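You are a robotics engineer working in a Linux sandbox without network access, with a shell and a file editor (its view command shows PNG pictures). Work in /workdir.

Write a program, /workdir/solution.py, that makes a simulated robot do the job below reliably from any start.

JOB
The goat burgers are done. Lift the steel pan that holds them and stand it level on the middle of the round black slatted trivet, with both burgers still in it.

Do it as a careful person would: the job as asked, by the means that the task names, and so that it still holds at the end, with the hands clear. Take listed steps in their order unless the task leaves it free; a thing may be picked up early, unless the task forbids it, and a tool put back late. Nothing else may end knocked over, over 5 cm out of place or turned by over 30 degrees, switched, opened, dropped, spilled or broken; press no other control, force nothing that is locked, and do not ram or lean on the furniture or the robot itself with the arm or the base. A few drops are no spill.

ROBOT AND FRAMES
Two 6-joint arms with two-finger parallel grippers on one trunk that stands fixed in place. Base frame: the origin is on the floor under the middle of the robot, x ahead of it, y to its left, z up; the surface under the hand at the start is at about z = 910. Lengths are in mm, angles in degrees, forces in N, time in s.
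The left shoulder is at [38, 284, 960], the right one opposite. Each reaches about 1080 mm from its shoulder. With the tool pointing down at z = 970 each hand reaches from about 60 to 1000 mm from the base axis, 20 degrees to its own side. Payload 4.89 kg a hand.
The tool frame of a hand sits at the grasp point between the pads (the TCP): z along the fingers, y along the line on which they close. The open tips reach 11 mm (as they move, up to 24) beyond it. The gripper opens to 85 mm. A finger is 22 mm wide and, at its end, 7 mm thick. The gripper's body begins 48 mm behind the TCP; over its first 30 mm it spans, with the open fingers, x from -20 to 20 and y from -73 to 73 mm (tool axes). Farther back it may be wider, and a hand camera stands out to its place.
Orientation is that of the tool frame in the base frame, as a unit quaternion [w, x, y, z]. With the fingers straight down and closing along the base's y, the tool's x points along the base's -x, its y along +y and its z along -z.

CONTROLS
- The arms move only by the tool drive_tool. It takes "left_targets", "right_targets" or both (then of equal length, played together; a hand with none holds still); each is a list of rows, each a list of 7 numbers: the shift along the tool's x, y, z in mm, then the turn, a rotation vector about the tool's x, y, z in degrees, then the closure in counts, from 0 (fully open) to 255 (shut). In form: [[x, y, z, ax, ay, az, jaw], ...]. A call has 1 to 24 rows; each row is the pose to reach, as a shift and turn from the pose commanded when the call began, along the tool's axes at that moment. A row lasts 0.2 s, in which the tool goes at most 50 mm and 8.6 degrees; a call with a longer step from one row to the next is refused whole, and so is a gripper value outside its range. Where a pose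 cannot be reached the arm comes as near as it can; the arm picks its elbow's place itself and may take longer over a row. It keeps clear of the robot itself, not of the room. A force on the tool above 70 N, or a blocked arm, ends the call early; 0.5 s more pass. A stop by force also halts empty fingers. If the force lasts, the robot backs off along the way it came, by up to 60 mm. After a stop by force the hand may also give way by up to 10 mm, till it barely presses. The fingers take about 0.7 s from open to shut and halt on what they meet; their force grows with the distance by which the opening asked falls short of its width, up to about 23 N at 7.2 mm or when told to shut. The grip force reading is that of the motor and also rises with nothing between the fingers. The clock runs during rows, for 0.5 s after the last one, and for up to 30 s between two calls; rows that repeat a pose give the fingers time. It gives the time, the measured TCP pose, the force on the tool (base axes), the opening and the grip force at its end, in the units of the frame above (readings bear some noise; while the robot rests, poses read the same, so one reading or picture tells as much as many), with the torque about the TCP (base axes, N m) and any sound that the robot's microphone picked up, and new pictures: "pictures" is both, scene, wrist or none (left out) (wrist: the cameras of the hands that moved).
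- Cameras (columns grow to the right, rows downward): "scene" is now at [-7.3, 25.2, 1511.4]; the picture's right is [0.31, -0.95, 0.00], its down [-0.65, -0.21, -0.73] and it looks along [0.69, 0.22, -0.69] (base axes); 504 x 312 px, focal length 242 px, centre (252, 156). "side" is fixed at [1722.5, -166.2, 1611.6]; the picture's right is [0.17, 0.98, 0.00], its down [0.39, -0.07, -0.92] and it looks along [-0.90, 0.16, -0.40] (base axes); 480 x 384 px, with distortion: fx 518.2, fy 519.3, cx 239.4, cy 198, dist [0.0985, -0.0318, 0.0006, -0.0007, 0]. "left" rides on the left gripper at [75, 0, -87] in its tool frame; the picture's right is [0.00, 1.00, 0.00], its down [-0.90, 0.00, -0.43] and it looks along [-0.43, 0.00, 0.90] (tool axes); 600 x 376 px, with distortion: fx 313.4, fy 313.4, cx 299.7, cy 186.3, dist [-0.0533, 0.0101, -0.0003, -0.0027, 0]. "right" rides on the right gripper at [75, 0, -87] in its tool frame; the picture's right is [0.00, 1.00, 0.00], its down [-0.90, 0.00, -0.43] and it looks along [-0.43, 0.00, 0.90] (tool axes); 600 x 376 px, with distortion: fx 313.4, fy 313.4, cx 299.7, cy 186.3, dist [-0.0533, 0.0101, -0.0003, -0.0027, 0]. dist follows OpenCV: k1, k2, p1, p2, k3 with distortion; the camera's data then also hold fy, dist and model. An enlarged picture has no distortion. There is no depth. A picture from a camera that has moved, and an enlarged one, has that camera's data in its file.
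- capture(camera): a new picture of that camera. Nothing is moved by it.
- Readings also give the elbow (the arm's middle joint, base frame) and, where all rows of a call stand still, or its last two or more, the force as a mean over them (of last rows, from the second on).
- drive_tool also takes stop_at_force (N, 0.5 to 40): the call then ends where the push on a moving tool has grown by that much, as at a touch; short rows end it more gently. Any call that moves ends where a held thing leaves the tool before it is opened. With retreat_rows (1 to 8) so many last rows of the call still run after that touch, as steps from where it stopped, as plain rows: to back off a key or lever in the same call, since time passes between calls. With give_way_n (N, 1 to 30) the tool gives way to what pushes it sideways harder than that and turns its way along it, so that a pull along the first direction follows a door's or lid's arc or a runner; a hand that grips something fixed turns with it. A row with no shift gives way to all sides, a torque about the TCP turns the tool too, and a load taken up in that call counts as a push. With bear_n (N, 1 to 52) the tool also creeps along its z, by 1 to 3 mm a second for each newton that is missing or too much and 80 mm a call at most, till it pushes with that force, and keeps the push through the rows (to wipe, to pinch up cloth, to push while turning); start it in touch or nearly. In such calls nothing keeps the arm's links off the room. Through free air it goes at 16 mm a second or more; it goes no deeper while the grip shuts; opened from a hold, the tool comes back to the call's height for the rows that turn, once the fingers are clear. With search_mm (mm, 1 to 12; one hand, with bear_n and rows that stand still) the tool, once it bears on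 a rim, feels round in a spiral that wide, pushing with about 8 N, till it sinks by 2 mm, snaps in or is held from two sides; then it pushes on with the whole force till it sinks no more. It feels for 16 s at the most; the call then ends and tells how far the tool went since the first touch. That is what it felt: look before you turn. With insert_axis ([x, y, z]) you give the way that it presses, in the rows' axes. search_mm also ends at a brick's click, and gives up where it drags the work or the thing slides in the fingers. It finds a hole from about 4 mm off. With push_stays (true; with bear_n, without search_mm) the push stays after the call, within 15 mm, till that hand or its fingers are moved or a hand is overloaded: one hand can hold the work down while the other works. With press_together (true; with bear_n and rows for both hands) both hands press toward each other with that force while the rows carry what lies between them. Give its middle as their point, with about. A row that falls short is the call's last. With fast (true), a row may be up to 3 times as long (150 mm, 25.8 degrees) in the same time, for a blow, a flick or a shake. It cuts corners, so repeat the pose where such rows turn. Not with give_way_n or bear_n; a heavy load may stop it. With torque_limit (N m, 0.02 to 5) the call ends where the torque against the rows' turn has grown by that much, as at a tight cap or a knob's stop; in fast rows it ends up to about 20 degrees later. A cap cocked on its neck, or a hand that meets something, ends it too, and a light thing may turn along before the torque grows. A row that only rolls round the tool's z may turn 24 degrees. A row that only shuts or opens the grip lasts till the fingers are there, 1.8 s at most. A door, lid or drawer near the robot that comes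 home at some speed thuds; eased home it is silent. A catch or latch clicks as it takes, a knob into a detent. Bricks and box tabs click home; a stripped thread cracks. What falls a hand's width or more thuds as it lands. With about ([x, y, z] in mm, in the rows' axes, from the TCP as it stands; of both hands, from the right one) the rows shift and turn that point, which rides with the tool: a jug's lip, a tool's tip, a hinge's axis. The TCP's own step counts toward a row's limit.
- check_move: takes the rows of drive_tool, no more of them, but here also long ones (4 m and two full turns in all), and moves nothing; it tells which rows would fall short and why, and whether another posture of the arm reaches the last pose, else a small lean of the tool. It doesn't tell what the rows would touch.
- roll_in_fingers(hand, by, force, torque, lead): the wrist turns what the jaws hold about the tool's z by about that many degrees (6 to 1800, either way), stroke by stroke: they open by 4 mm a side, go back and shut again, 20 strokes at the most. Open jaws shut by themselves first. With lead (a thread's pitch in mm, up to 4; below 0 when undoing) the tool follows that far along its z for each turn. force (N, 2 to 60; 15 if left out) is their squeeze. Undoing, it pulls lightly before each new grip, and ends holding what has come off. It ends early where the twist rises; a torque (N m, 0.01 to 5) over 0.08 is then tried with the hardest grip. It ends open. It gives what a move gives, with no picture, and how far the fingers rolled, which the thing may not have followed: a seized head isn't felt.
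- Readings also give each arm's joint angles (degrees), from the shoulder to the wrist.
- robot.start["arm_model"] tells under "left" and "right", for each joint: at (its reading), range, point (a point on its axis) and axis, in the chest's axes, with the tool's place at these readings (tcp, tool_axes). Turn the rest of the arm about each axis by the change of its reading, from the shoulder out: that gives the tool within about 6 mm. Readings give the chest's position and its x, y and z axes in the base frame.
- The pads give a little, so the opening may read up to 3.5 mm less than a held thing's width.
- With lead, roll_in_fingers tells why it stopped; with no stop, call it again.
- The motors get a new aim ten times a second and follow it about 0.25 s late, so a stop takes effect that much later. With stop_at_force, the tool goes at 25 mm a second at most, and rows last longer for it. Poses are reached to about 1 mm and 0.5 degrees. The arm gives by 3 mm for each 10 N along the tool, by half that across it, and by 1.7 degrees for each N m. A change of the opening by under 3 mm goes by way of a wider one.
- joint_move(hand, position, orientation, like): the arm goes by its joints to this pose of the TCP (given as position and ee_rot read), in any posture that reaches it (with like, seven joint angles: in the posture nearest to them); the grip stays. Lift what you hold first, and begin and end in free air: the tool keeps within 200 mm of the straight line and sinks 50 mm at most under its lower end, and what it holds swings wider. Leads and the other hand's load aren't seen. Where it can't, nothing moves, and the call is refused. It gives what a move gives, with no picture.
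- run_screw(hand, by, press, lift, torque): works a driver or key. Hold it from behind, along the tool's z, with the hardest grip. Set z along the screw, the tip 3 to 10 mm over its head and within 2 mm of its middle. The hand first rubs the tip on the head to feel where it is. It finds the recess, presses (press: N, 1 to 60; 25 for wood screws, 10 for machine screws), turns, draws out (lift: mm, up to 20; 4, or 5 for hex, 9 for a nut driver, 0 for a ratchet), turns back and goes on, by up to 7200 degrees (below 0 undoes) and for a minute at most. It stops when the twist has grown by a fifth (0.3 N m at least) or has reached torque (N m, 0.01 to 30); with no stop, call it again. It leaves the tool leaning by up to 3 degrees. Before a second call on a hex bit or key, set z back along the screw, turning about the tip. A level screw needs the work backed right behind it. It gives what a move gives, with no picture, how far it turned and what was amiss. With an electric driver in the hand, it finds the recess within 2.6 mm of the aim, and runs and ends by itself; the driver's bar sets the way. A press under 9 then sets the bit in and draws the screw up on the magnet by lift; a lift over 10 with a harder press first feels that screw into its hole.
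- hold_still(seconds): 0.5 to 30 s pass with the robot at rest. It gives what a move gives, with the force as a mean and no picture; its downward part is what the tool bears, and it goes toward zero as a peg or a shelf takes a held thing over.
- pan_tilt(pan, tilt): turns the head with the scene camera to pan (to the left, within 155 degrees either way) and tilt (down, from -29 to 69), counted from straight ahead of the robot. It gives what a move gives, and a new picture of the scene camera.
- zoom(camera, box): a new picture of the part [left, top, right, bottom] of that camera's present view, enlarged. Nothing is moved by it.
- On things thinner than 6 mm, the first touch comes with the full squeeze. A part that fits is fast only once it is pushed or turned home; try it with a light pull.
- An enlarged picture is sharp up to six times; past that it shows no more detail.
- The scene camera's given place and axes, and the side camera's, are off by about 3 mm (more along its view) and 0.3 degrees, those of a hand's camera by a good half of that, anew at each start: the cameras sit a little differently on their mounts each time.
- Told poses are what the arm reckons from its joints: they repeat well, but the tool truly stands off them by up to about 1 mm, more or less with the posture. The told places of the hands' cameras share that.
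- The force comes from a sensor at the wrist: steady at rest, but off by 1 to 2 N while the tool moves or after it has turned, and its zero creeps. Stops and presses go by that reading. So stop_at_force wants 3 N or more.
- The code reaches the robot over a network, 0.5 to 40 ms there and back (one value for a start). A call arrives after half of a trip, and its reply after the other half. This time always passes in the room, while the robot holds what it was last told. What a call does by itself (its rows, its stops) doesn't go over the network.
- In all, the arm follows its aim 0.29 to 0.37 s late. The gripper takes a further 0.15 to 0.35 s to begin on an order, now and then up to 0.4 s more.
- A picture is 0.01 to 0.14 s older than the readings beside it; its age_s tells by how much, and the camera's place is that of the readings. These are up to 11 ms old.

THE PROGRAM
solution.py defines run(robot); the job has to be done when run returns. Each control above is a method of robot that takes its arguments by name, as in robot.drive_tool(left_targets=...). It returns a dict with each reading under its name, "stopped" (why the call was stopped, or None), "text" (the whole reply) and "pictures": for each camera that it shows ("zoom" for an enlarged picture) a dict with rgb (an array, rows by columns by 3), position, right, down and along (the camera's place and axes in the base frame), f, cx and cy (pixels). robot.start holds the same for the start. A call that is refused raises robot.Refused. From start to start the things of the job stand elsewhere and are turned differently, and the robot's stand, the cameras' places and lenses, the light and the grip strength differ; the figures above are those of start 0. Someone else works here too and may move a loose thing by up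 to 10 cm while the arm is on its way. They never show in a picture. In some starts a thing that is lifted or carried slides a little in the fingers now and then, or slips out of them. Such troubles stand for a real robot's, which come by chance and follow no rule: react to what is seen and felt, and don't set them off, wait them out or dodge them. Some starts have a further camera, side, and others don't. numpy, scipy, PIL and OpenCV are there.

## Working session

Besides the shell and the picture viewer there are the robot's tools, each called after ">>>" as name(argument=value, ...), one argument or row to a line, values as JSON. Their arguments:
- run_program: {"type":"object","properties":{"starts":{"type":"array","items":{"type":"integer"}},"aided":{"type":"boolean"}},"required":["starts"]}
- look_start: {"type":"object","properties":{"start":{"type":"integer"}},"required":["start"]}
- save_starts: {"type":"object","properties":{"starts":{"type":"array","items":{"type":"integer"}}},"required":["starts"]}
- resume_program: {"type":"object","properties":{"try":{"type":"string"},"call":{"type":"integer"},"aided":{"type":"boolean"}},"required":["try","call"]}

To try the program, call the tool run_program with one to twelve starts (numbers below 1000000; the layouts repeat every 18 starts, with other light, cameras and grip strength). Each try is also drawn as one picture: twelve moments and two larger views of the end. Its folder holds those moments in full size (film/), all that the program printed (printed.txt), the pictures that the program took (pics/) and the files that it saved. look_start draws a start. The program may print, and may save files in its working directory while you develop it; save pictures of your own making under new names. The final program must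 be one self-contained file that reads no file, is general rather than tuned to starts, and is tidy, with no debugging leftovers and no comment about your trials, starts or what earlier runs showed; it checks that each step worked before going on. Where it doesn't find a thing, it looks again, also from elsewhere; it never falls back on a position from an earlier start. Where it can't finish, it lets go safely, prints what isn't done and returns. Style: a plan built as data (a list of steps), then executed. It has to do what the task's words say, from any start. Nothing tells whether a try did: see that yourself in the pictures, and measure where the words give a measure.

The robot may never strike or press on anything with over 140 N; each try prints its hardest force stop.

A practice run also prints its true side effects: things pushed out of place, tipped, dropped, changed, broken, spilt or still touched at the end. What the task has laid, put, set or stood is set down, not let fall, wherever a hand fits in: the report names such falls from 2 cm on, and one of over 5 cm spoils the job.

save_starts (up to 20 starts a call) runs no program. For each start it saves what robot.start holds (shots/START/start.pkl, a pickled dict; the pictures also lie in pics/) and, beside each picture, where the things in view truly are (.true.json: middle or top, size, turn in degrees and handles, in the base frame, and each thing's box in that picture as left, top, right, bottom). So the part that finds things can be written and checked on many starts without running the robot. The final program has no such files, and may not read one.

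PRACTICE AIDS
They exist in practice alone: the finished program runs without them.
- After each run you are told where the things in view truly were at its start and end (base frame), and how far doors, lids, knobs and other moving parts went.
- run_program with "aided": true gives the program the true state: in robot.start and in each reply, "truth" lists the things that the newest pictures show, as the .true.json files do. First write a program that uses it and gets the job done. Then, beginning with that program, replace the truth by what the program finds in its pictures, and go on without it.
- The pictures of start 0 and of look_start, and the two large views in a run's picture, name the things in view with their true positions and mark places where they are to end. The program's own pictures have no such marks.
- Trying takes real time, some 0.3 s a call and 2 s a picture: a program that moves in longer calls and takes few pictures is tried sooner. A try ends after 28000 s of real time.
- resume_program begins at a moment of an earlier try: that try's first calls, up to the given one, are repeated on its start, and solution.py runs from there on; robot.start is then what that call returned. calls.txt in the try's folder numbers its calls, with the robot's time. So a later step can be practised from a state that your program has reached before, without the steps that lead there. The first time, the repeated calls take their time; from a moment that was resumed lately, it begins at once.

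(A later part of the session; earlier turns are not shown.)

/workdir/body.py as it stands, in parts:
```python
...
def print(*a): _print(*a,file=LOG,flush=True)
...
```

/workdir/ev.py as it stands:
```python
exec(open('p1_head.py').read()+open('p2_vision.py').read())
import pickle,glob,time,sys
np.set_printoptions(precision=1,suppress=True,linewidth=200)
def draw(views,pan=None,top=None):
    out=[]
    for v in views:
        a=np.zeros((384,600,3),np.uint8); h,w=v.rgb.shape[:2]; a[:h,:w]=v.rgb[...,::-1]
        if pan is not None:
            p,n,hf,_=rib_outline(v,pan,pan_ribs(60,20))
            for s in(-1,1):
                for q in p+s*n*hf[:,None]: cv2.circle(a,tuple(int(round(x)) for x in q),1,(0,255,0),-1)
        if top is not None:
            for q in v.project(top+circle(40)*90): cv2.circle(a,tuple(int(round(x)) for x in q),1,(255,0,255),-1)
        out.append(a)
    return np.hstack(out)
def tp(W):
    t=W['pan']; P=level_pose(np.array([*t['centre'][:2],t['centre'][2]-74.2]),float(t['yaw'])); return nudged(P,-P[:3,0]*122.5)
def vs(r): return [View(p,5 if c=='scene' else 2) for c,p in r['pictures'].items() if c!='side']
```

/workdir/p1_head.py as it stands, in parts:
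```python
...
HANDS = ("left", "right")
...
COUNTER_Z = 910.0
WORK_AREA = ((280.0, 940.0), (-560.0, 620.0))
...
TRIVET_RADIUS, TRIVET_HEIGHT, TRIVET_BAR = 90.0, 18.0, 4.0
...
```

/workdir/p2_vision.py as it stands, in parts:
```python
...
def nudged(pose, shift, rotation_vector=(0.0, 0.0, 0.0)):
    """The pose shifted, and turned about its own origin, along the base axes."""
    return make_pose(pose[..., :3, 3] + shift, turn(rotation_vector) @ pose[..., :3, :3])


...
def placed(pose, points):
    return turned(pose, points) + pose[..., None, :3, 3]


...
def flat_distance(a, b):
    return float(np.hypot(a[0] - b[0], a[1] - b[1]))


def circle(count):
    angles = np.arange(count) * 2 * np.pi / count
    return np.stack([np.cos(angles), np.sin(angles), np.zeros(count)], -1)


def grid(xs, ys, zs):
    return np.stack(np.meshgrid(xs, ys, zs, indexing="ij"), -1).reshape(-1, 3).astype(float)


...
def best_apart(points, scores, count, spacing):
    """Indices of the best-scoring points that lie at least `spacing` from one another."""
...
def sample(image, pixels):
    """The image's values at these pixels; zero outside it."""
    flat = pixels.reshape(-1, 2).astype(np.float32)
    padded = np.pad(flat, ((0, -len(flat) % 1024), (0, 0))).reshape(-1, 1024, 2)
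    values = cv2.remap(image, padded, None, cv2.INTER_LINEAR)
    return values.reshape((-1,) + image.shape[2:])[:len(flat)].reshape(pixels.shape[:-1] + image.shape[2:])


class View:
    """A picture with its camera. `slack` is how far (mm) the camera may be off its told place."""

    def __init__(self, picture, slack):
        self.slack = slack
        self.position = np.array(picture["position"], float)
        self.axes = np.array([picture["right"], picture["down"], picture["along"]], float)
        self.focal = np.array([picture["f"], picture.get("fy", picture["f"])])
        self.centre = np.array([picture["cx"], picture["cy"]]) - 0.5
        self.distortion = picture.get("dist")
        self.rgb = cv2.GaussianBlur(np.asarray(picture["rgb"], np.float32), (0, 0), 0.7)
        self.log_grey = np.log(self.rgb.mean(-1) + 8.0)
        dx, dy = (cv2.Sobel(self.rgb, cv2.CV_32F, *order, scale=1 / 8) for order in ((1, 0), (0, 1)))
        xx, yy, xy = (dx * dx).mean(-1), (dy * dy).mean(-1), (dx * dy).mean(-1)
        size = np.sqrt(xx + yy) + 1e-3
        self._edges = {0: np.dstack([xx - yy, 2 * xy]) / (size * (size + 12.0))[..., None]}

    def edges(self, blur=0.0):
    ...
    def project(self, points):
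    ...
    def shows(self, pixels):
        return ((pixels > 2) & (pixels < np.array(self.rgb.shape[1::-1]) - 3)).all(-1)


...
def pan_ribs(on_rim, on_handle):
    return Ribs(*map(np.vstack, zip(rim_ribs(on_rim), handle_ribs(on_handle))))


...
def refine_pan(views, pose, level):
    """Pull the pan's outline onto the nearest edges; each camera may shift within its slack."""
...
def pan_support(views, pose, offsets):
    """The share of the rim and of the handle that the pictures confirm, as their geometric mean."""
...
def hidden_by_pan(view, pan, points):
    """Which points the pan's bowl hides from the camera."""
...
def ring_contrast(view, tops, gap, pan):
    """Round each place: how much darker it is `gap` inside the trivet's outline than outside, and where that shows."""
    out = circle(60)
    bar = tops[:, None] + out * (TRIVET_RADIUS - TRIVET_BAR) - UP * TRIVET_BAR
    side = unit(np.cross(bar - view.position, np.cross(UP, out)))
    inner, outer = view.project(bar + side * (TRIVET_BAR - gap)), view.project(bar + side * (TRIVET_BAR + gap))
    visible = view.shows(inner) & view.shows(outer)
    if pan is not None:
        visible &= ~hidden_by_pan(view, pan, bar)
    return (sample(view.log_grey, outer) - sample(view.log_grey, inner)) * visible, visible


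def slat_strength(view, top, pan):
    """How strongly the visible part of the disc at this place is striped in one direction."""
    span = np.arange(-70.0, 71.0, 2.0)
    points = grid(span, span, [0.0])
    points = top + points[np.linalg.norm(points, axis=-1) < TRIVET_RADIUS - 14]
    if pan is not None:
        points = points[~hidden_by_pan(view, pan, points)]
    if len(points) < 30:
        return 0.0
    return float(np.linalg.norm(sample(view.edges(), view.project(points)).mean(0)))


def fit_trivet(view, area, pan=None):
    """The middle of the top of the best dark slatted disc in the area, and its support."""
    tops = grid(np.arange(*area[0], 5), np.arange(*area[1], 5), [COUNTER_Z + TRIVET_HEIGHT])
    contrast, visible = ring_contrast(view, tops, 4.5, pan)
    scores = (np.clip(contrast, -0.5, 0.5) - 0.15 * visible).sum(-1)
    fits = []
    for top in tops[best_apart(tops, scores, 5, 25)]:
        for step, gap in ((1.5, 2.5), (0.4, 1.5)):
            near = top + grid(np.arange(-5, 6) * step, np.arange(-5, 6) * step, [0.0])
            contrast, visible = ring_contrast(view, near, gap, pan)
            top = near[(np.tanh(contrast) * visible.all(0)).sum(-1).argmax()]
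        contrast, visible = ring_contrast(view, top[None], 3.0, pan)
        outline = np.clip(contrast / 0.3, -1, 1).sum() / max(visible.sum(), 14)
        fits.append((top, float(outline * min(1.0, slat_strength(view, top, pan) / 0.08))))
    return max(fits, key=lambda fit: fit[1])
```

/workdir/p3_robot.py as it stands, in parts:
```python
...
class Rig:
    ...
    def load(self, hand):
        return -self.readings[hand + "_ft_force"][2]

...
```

View /workdir/m1.png

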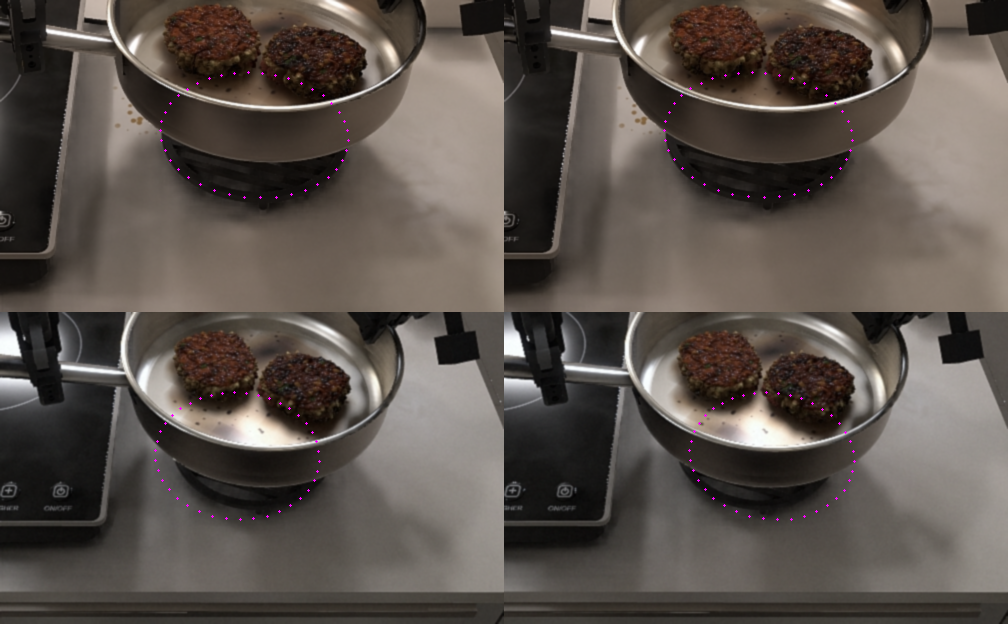

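```bash
cd /workdir; grep -v trivet# runs/006_start13/log.txt | grep -B3 -A2 -e 'SETBACK.*\(out of\|slid\)' | grep -v STEP | sed -E 's/ +/ /g; s/True //; s/\.[0-9]([],])/\1/g' | cut -c1-170; grep '!' runs/006_start*/log.txt | cut -d! -f2 | sed -E 's/[0-9]+/N/g' | cut -c1-150 | sort | uniq -c
```

```text
 ! stopped in row 7 (right hand): the held thing left the tool; the commanded pose is now the measured one
 t 99.6 l [435, 207, 1087] F[1, -1, -7] g24.5/37 | r [566, -98, 1088] F[1, -1, 0] g38.0/0
 t 101.7 l [435, 207, 1087] F[1, -2, -7] g24.5/37 | r [565, -98, 1185] F[0, -1, 1] g38.0/0
SETBACK Setback('the pan is out of the right hand')
 pan#62 [504.6 40.6 954] h109.7 t14.8 moved 80.6 sup 0.76 slide [8] 0.6s ERR [ 1.6 0.8 -1] 109.0 14
--
 t 326.6 l [432, 384, 1083] F[1, -1, -7] g24.5/38 | r [676, 158, 1095] F[-1, 2, -9] g3.5/34
 pan#169 [ 585.4 246.4 1001] h137.5 t0.3 moved 1.2 sup 0.79 slide [4, 28] 0.0s ERR [2.7 1.4 0] 137.0 0
SETBACK Setback('the pan has slid in the fingers')
 t 327.9 l [433, 384, 1084] F[1, -1, -7] g24.5/38 | r [676, 158, 1094] F[-2, 1, -9] g3.5/34
--
 t 354.9 l [434, 385, 1081] F[0, 0, -0] g0.0/31 | r [678, 159, 1063] F[-2, 0, -11] g6.0/37
 t 356.8 l [434, 385, 1081] F[0, -0, -0] g65.5/0 | r [678, 159, 1064] F[-2, -0, -11] g6.0/37
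 t 358.9 l [434, 385, 1181] F[0, 0, -0] g65.5/0 | r [678, 159, 1064] F[-2, 0, -11] g6.0/37
SETBACK Setback('the pan is out of the left hand')
 pan#175 [592.9 243.6 985] h135.2 t7.0 moved 42.7 sup 0.80 slide [-0] 0.7s ERR [0.9 0.2 0] 135.0 7
--
 t 376.5 l [442, 332, 1081] F[-0, 2, -7] g24.5/38 | r [646, 66, 1068] F[0, 0, 0] g0.0/31
 t 378.2 l [442, 332, 1081] F[-0, 2, -7] g24.5/38 | r [646, 67, 1068] F[0, 0, 0] g38.0/0
 t 380.3 l [442, 332, 1081] F[0, 2, -7] g24.5/38 | r [643, 65, 1169] F[-0, 0, -0] g38.0/0
SETBACK Setback('the pan is out of the right hand')
 pan#179 [566.1 178.9 982] h128.3 t5.6 moved 32.0 sup 0.85 slide [0] 0.6s ERR [1.2 0.4 0] 128.0 6
--
 ! stopped in row 7 (left hand): the held thing left the tool; the commanded pose is now the measured one
 t 462.5 l [437, 204, 1105] F[-0, -0, -0] g65.5/0 | r [574, -95, 1089] F[-0, 3, -8] g3.2/34
 t 464.6 l [436, 205, 1203] F[-0, -0, -1] g65.5/0 | r [574, -95, 1089] F[-0, 2, -7] g3.2/34
SETBACK Setback('the pan is out of the left hand')
 pan#229 [528.2 13.4 986] h105.9 t7.2 moved 55.6 sup 0.84 slide [23] 0.6s ERR [-0.3 0.5 1] 106.0 7
--
 ! stopped in row 7 (right hand): the held thing left the tool; the commanded pose is now the measured one
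 t 506.0 l [436, 206, 1091] F[-0, -1, -4] g24.5/37 | r [578, -95, 1092] F[0, 0, -0] g38.0/0
 t 508.1 l [436, 206, 1091] F[0, -2, -5] g24.5/38 | r [578, -95, 1188] F[0, 0, -0] g38.0/0
SETBACK Setback('the pan is out of the right hand')
 pan#251 [504.7 40.6 955] h109.6 t14.5 moved 80.2 sup 0.82 slide [12] 0.7s ERR [ 1.1 1.3 -1] 109.0 14
--
 ! stopped in row 5 (right hand): the held thing left the tool; the commanded pose is now the measured one
 t 661.6 l [437, 193, 1095] F[-0, -2, -6] g23.2/38 | r [561, -116, 1095] F[-0, 0, -1] g38.0/0
 t 663.7 l [437, 193, 1095] F[-0, -0, -6] g23.2/38 | r [560, -116, 1192] F[-0, 0, -2] g38.0/0
SETBACK Setback('the pan is out of the right hand')
 pan#329 [482.7 16.6 954] h103.7 t12.2 moved 86.6 sup 0.70 slide [20] 0.6s ERR [ 2.8 1.4 -0] 104.0 13
--
 ! stopped in row 12 (right hand): the held thing left the tool; the commanded pose is now the measured one
 t 680.6 l [437, 213, 1106] F[0, -2, 3] g66.5/0 | r [512, -109, 1054] F[0, -0, -1] g38.0/0
 t 682.7 l [436, 209, 1197] F[-0, -2, 0] g66.8/0 | r [512, -113, 1154] F[-0, -0, -1] g38.0/0
SETBACK Setback('the pan is out of the left and the right hand')
 pan#332 [475.6 29.8 956] h105.1 t13.6 moved 60.5 sup 0.93 slide [] 1.3s ERR [ 0.4 -0.4 1] 105.0 14
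--
 t 703.3 l [440, 143, 1081] F[-0, 2, 0] g24.8/38 | r [528, -177, 1065] F[-0, 0, -0] g0.0/30
 t 705.2 l [441, 143, 1081] F[-0, 1, 0] g24.8/38 | r [528, -177, 1065] F[-0, 0, -0] g38.0/0
 t 707.3 l [441, 143, 1081] F[-0, 0, 0] g24.8/38 | r [527, -178, 1165] F[0, -0, -1] g38.0/0
SETBACK Setback('the pan is out of the right hand')
 t 711.6 l [441, 143, 1017] F[0, 0, 0] g24.8/37 | r [527, -178, 1165] F[-1, -0, -1] g38.0/0
 ! stopped in row 19 (left hand): the force on the tool changed by as much as was asked; the commanded pose now lies on the row's line, as far along as the tool got
      1  right hand out of reach, approached as far as the arm can: row N (row N: the arm can't take that pose from this posture; short by N.N mm and N.N degr
      8  stopped in row N (left hand): the force on the tool changed by as much as was asked; the commanded pose now lies on the row's line, as far along as t
      1  stopped in row N (left hand): the held thing left the tool; the commanded pose is now the measured one
      4  stopped in row N (right hand): the force on the tool changed by as much as was asked; the commanded pose now lies on the row's line, as far along as 
      4  stopped in row N (right hand): the held thing left the tool; the commanded pose is now the measured one
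```

```bash
cd /workdir; cat > sl.sh <<'E'
#!/bin/bash
sed -E 's/ +/ /g; s/True //; s/\.[0-9]([],])/\1/g; s/, /,/g' | cut -c1-${1:-150}
E
chmod +x sl.sh; sed -n '/pan#327/,$p' runs/006_start13/log.txt | ./sl.sh 230; grep -B3 -A2 'out of reach' runs/006_start*/log.txt -h | ./sl.sh 330
cat > t.py <<'E'
from ev import *
ims=[]
for f in sys.argv[1:]:
    x=pickle.load(open(f,'rb')); ims.append(draw([View(*p) for p in x['pics']],x['pan'])[:376])
a=np.vstack(ims); a=np.hstack([a[:,:504],a[:,600:]])
cv2.imwrite('m1.png',cv2.resize(a,None,fx=.8,fy=.8,interpolation=cv2.INTER_AREA))
E
cp t.py show.py; python show.py runs/006_start13/s{329,331,332}_pan.pkl
```

```text
 pan#327 [ 516.6 21.3 1001] h113.1 t0.1 moved 1.0 sup 0.74 slide [15,25] 1.3s ERR [1.7 1. 2] 113.0 0
 trivet#328 [494.2 -52.6 928. ] 0.97
 t 659.9 l [438,193,1095] F[0,-0,-6] g23.5/38 | r [561,-117,1095] F[-0,0,-1] g0.0/32
 ! stopped in row 5 (right hand): the held thing left the tool; the commanded pose is now the measured one
 t 661.6 l [437,193,1095] F[-0,-2,-6] g23.2/38 | r [561,-116,1095] F[-0,0,-1] g38.0/0
 t 663.7 l [437,193,1095] F[-0,-0,-6] g23.2/38 | r [560,-116,1192] F[-0,0,-2] g38.0/0
SETBACK Setback('the pan is out of the right hand')
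STEP find pan
 pan#329 [482.7 16.6 954] h103.7 t12.2 moved 86.6 sup 0.70 slide [20] 0.6s ERR [ 2.8 1.4 -0] 104.0 13
STEP find trivet
STEP hover
 t 666.2 l [437,193,1095] F[-0,-0,-6] g23.2/38 | r [514,-140,1088] F[0,-0,-0] g38.0/0
 pan#330 [482.6 16.5 955] h103.6 t12.3 moved 0.8 sup 0.68 slide [19] 0.6s ERR [2.7 1.1 0] 104.0 13
STEP grip
 t 672.5 l [437,193,1095] F[-0,-1,-7] g23.2/37 | r [513,-119,995] F[0,0,-0] g38.0/0
 t 673.4 l [437,193,1095] F[-0,-1,-7] g23.2/37 | r [513,-118,991] F[0,0,-1] g38.0/0
 pan#331 [482.2 16.7 954] h104.3 t12.5 moved 2.4 sup 0.63 slide [18] 0.6s ERR [1.4 0.6 1] 104.0 13
 t 675.9 l [437,193,1095] F[0,0,-8] g23.2/38 | r [512,-119,991] F[-1,-3,-0] g5.5/37
STEP lift
 t 678.7 l [437,213,1107] F[0,-4,2] g0.0/30 | r [512,-109,1054] F[-0,-0,-0] g0.0/31
 ! stopped in row 12 (right hand): the held thing left the tool; the commanded pose is now the measured one
 t 680.6 l [437,213,1106] F[0,-2,3] g66.5/0 | r [512,-109,1054] F[0,-0,-1] g38.0/0
 t 682.7 l [436,209,1197] F[-0,-2,0] g66.8/0 | r [512,-113,1154] F[-0,-0,-1] g38.0/0
SETBACK Setback('the pan is out of the left and the right hand')
STEP find pan
 pan#332 [475.6 29.8 956] h105.1 t13.6 moved 60.5 sup 0.93 slide [] 1.3s ERR [ 0.4 -0.4 1] 105.0 14
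STEP find trivet
STEP hover
 t 686.6 l [423,180,1176] F[0,0,-0] g66.5/0 | r [507,-128,1087] F[0,-0,-0] g38.0/0
 pan#333 [476.8 31.2 955] h105.6 t14.0 moved 2.9 sup 0.87 slide [] 1.1s ERR [ 0.3 -0.1 1] 105.0 14
STEP grip
 t 693.5 l [421,203,1086] F[0,-0,0] g66.5/0 | r [509,-104,996] F[-0,-0,0] g38.0/0
 t 694.5 l [421,204,1079] F[0,-0,0] g66.5/0 | r [509,-102,988] F[0,-0,0] g38.0/0
 pan#334 [476.3 31.1 955] h105.5 t13.6 moved 1.1 sup 0.80 slide [] 1.2s ERR [0.3 0.6 0] 105.0 14
 t 697.8 l [421,204,1079] F[1,1,0] g24.5/38 | r [508,-103,988] F[-0,-5,0] g5.5/37
STEP lift
 t 701.0 l [419,229,1078] F[0,2,0] g24.5/38 | r [509,-91,1064] F[-0,-3,-11] g5.5/37
 pan#335 [ 475.8 32.1 1000] h105.5 t0.9 moved 3.3 sup 0.83 slide [1,-1] 0.0s ERR [0. 1.4 0] 105.0 0
STEP carry
 t 703.3 l [440,143,1081] F[-0,2,0] g24.8/38 | r [528,-177,1065] F[-0,0,-0] g0.0/30
 t 705.2 l [441,143,1081] F[-0,1,0] g24.8/38 | r [528,-177,1065] F[-0,0,-0] g38.0/0
 t 707.3 l [441,143,1081] F[-0,0,0] g24.8/38 | r [527,-178,1165] F[0,-0,-1] g38.0/0
SETBACK Setback('the pan is out of the right hand')
 t 711.6 l [441,143,1017] F[0,0,0] g24.8/37 | r [527,-178,1165] F[-1,-0,-1] g38.0/0
 ! stopped in row 19 (left hand): the force on the tool changed by as much as was asked; the commanded pose now lies on the row's line,as far along as the tool got
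 t 712.5 l [441,143,1017] F[0,0,0] g24.8/38 | r [527,-178,1165] F[-0,-0,-1] g38.0/0
 ! stopped in row 2 (left hand): the force on the tool changed by as much as was asked; the commanded pose now lies on the row's line,as far along as the tool got
 t 714.2 l [440,143,1017] F[0,-0,-0] g66.5/0 | r [527,-178,1165] F[-0,-0,-2] g38.0/0
 t 716.3 l [442,143,1117] F[0,-0,-0] g66.5/0 | r [527,-178,1165] F[-0,-0,-0] g38.0/0
 t 717.6 l [442,143,1189] F[0,0,-0] g66.5/0 | r [527,-177,1189] F[-0,0,-0] g38.0/0
 t 430.0 l [531,388,1049] F[0,3,-4] g24.3/41 | r [771,159,1036] F[-1,-3,-2] g5.7/40
 t 431.0 l [531,388,1049] F[-0,3,-0] g24.3/40 | r [771,159,1036] F[-1,-3,-3] g5.7/39
 t 433.9 l [531,388,1050] F[-0,0,-0] g65.7/0 | r [772,159,1035] F[-0,0,0] g38.1/0
 ! right hand out of reach,approached as far as the arm can: row 1 (row 1: the arm can't take that pose from this posture; short by 0.0 mm and 3.0 degrees)
 t 435.9 l [529,387,1139] F[-0,-0,-0] g65.7/0 | r [771,160,1131] F[-0,-0,0] g38.1/0
STEP find pan
```

View /workdir/m1.png

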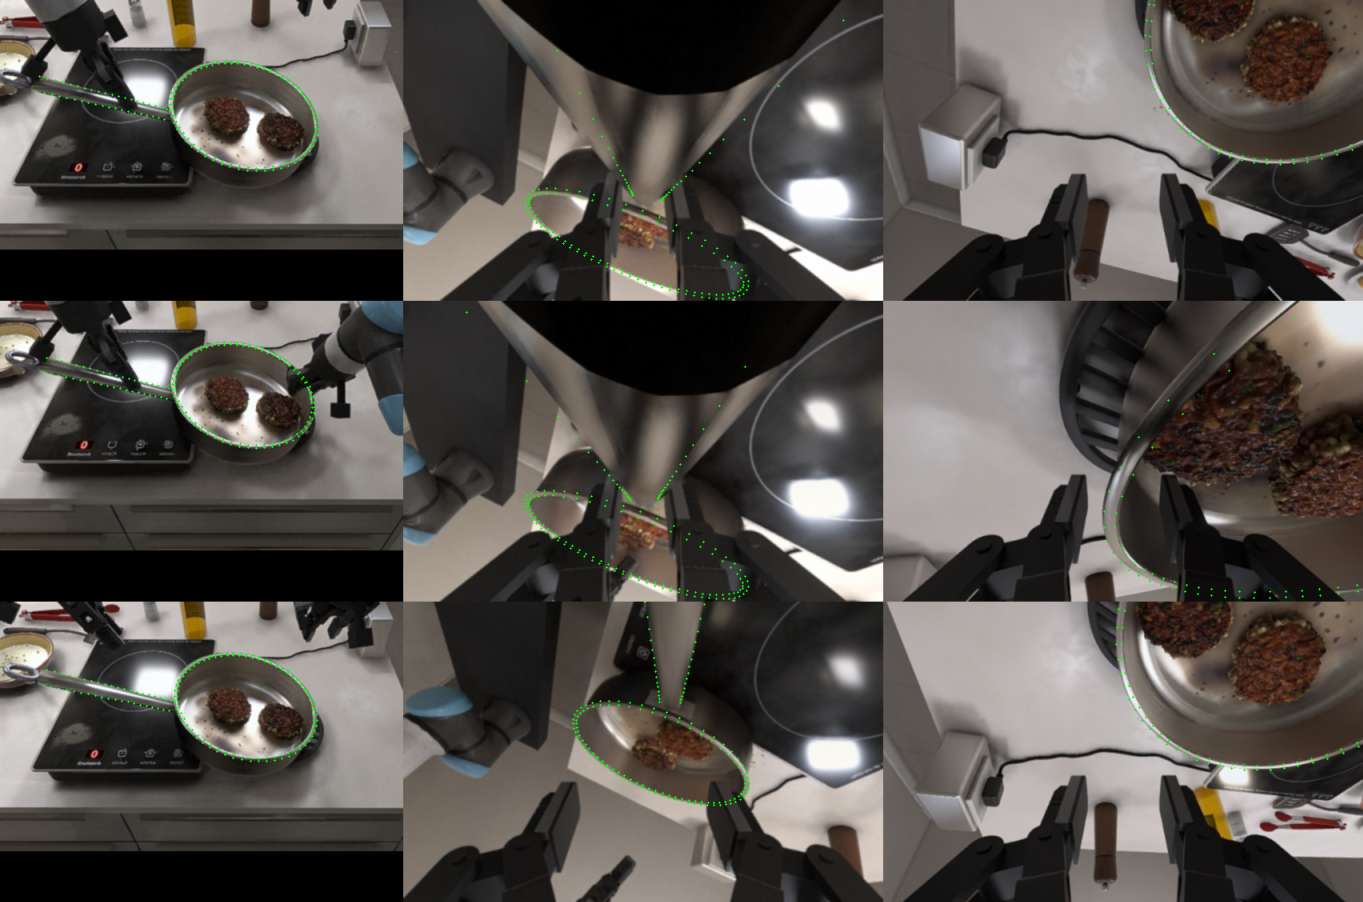

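```bash
cd /workdir; python - <<'E'
import re
s=open('p2_vision.py').read()
s=s.replace('''    def __init__(self, picture, slack):
        self.slack = slack
''','''    def __init__(self, picture, slack, covers=()):
        self.slack = slack
''').replace('''    """A picture with its camera. `slack` is how far (mm) the camera may be off its told place."""
''','''    """A picture with its camera, which may be `slack` mm off its told place.

    `covers` are polygons, in the base frame, that block the view.
    """
''').replace('''        self._edges = {0: np.dstack([xx - yy, 2 * xy]) / (size * (size + 12.0))[..., None]}
''','''        self.clear = np.pad(np.ones_like(size[3:-3, 3:-3]), 3)
        for cover in covers:
            cv2.fillPoly(self.clear, [self.project(cover).astype(np.int32)], 0.0)
        self._edges = {0: np.dstack([xx - yy, 2 * xy]) * (self.clear / (size * (size + 12.0)))[..., None]}
''').replace('''        return ((pixels > 2) & (pixels < np.array(self.rgb.shape[1::-1]) - 3)).all(-1)
''','''        return sample(self.clear, pixels) > 0.5


def finger_outlines(tool, gap):
    """The two fingers as a hand's own camera has them in its way."""
    outline = np.array([[11, 0, 24], [11, 9, 24], [13, 16, 4], [13, 19, -16], [20, 28, -20],
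                        [20, 62, -75], [20, 0, -75], [-11, 0, -15], [-11, 0, 24]]) + (0, gap / 2 - 1, 0)
    return [placed(tool, outline * (1, side, 1)) for side in (-1, 1)]
''')
a=s.index('def slat_strength'); 
s=s[:a]+'''def slat_strength(view, top, pan):
    """The depth, in log brightness, of the strongest slat-like stripes on the visible part of the disc."""
    span = np.arange(-75.0, 76.0, 3.0)
    points = grid(span, span, [0.0])
    points = top + points[np.linalg.norm(points, axis=-1) < TRIVET_RADIUS - 14]
    points = points[view.shows(view.project(points)) & ~hidden_by_pan(view, pan, points)]
    if len(points) < 300:
        return 0.0
    grey = sample(view.log_grey, view.project(points))
    waves = (circle(120)[:60, None] * 2 * np.pi / np.arange(17.0, 28.0)[:, None]).reshape(-1, 3)
    return float(2 * np.abs(np.exp(1j * waves @ points.T) @ (grey - grey.mean())).max() / len(points))


def fit_trivet(view, area, pan, least_arc=0.35):
    """The middle of the top of the best dark disc of the trivet's size in the area, and its support.

    The support is the share of its visible outline, or of `least_arc` of it, that the picture confirms.
    """
    tops = grid(np.arange(*area[0], 5), np.arange(*area[1], 5), [COUNTER_Z + TRIVET_HEIGHT])
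    contrast, visible = ring_contrast(view, tops, 4.5, pan)
    scores = (np.clip(contrast, -0.4, 0.4) - 0.15 * visible).sum(-1)
    fits = []
    for top in tops[best_apart(tops, scores, 4, 25)]:
        for step, gap in ((1.2, 2.5), (0.4, 1.5)):
            near = top + grid(np.arange(-5, 6) * step, np.arange(-5, 6) * step, [0.0])
            contrast, visible = ring_contrast(view, near, gap, pan)
            top = near[(np.tanh(contrast) * visible.all(0)).sum(-1).argmax()]
        contrast, visible = ring_contrast(view, top[None], 3.0, pan)
        fits.append((top, float(np.clip(contrast / 0.2, -1, 1).sum() / max(visible.sum(), least_arc * visible.size))))
    return max(fits, key=lambda fit: fit[1])

'''
s=s.replace('''    visible = view.shows(inner) & view.shows(outer)
    if pan is not None:
        visible &= ~hidden_by_pan(view, pan, bar)
''','''    visible = view.shows(inner) & view.shows(outer) & ~hidden_by_pan(view, pan, bar)
''')
open('p2_vision.py','w').write(s)
E
cat > t2.py <<'E'
from ev import *
ab=lambda T,r:[(x-r,x+r+1) for x in T[:2]]
print('global: err sup slat | false sup slat')
for d in sorted(glob.glob('runs/005_*')):
  o=[]
  for tag,c in(('head','scene'),('start','right'),('start','left'),('survey','right')):
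    _,r,W=pickle.load(open(glob.glob(f'{d}/d*_{tag}.pkl')[0],'rb')); v=View(r['pictures'][c],3); T=W['T']
    top,s=fit_trivet(v,WORK_AREA,tp(W)); o.append('%3.0f %.2f %.2f'%(flat_distance(top,T),s,slat_strength(v,top,tp(W))))
    if tag=='head':
      top,s=fit_trivet(v,(WORK_AREA[0],(T[1]+60,620)),tp(W)); o.append('F %.2f %.2f'%(s,slat_strength(v,top,tp(W))))
  for tag in('carry3','carry4'):
    _,r,W=pickle.load(open(glob.glob(f'{d}/d*_{tag}.pkl')[0],'rb')); v=View(r['pictures']['scene'],3)
    top,s=fit_trivet(v,ab(T,130),tp(W)); o.append('%3.0f %.2f'%(flat_distance(top,T),s))
    if tag=='carry3': T=top
  top,s=fit_trivet(v,ab(T,0),tp(W),.15); o.append('L %3.0f %.2f'%(flat_distance(top,T),s))
  o.append('off %.2f'%max(fit_trivet(v,ab(T+e,0),tp(W),.15)[1] for e in circle(8)*25))
  print(d[9:].ljust(8),' |'.join(o))
for f in('8/s03','8/s06','8/s15','8/s17','13/s15','13/s17','13/s21'):
    x=pickle.load(open(f'runs/006_start{f}_trivet.pkl','rb')); v=View(x['pic'],5); T=np.mean(x['area'],1)
    a=fit_trivet(v,x['area'],x['pan']); b=fit_trivet(v,ab(T,0),x['pan'],.15)
    print(f,x['truth'],a[0],round(a[1],2),round(slat_strength(v,a[0],x['pan']),2),b[0],round(b[1],2),ring_contrast(v,b[0][None],3,x['pan'])[1].sum())
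ims=[]
for f,g in(('8/s01',(85,85)),('8/s08',(66,38)),('8/s12',(24.5,5.5)),('13/s331',(23,38)),('13/s327',(23,3))):
    x=pickle.load(open(f'runs/006_start{f}_pan.pkl','rb'))
    V=[View(*x['pics'][0])]+[View(*p,finger_outlines(x['tcp'][h],k)) for p,h,k in zip(x['pics'][1:],HANDS,g)]
    P,o=refine_pan(V,x['pan'],False); rs=np.random.default_rng(1); bad=[]
    for k in range(40):
        Q,oo=refine_pan(V,nudged(P,rs.normal(size=3)*14,rs.normal(size=3)*4),False); bad.append((np.linalg.norm(placed(Q,pan_ribs(8,3).middle)-placed(P,pan_ribs(8,3).middle),axis=1).max(),pan_support(V,Q,oo)))
    bad=np.array(bad); print(f,round(pan_support(V,P,o),2),[round(float(bad[bad[:,0]>t,1].max()),2) for t in(8,15,30)])
    if len(ims)<3: ims.append((V[1].rgb*(V[1].clear[...,None])+(1-V[1].clear[...,None])*(V[1].rgb*.7+(70,0,0)))[...,::-1])
cv2.imwrite('m1.png',cv2.resize(np.hstack(ims),None,fx=.7,fy=.7).astype(np.uint8))
E
python t2.py
```

```text
global: err sup slat | false sup slat
start1     8 1.00 0.19 |F 0.90 0.08 |  1 0.84 0.24 |  6 0.91 0.36 |  0 1.00 0.15 |  7 1.00 |  2 1.00 |L   2 1.00 |off 0.73
start10    5 1.00 0.25 |F 0.83 0.15 |  3 1.00 0.21 |  1 1.00 0.33 |  2 1.00 0.21 |  5 1.00 |  1 0.67 |L   2 1.00 |off 0.70
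start13    2 1.00 0.17 |F 0.75 0.08 |  2 1.00 0.32 |  2 1.00 0.33 |  2 1.00 0.30 |  5 1.00 |  4 0.57 |L   6 1.00 |off 0.74
start15    5 1.00 0.18 |F 0.79 0.00 |  1 1.00 0.20 |  4 0.98 0.30 |  2 1.00 0.21 |  4 1.00 |  2 1.00 |L   2 1.00 |off 0.71
start2     2 1.00 0.23 |F 0.77 0.08 |  2 1.00 0.25 |  2 1.00 0.33 |  2 1.00 0.20 |  3 1.00 |  1 0.76 |L   1 1.00 |off 0.72
start3     8 1.00 0.19 |F 0.82 0.06 |  5 1.00 0.32 |  6 0.97 0.34 |  4 1.00 0.25 |  7 1.00 |  4 1.00 |L   4 1.00 |off 0.76
start4     2 1.00 0.30 |F 0.78 0.09 |  4 1.00 0.32 |  2 0.93 0.38 |  3 1.00 0.16 |  2 1.00 |  2 0.90 |L   2 0.95 |off 0.68
start5     2 1.00 0.25 |F 0.92 0.00 |  7 1.00 0.29 |  1 1.00 0.36 |  7 1.00 0.25 |  2 1.00 |  2 0.86 |L   3 1.00 |off 0.67
start7     1 1.00 0.13 |F 0.83 0.00 |  4 1.00 0.20 |  2 1.00 0.29 |  4 1.00 0.20 |  1 1.00 | 21 0.68 |L   3 1.00 |off 0.82
start8     1 1.00 0.16 |F 0.74 0.06 |  1 1.00 0.36 |358 0.88 0.00 |  1 1.00 0.29 |  2 1.00 |  2 0.98 |L   2 0.97 |off 0.70
8/s03 [647. -80. 928.] [648.  221.8 928. ] 0.86 0.0 [606.8  32.4 928. ] 0.05 60
8/s06 [647. -80. 928.] [648.6 -80.7 928. ] 0.96 0.37 [648.5 -81.  928. ] 0.96 60
8/s15 [647. -80. 928.] [649.  -80.3 928. ] 0.89 0.27 [648.9 -80.6 928. ] 0.89 33
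8/s17 [647. -80. 928.] [648.8 -80.3 928. ] 0.87 0.0 [648.7 -80.2 928. ] 0.87 25
13/s15 [492. -54. 928.] [494.8 -52.9 928. ] 0.97 0.25 [494.7 -52.8 928. ] 0.97 32
13/s17 [492. -54. 928.] [494.5 -51.8 928. ] 0.8 0.0 [494.4 -51.7 928. ] 0.99 17
13/s21 [492. -54. 928.] [494.5 -51.5 928. ] 0.81 0.0 [494.4 -52.2 928. ] 0.97 17
8/s01 0.97 [0.83, 0.83, 0.69]
8/s08 0.86 [0.72, 0.72, 0.57]
8/s12 0.76 [0.74, 0.72, 0.6]
13/s331 0.68 [0.65, 0.63, 0.56]
13/s327 0.82 [0.83, 0.65, 0.65]
```

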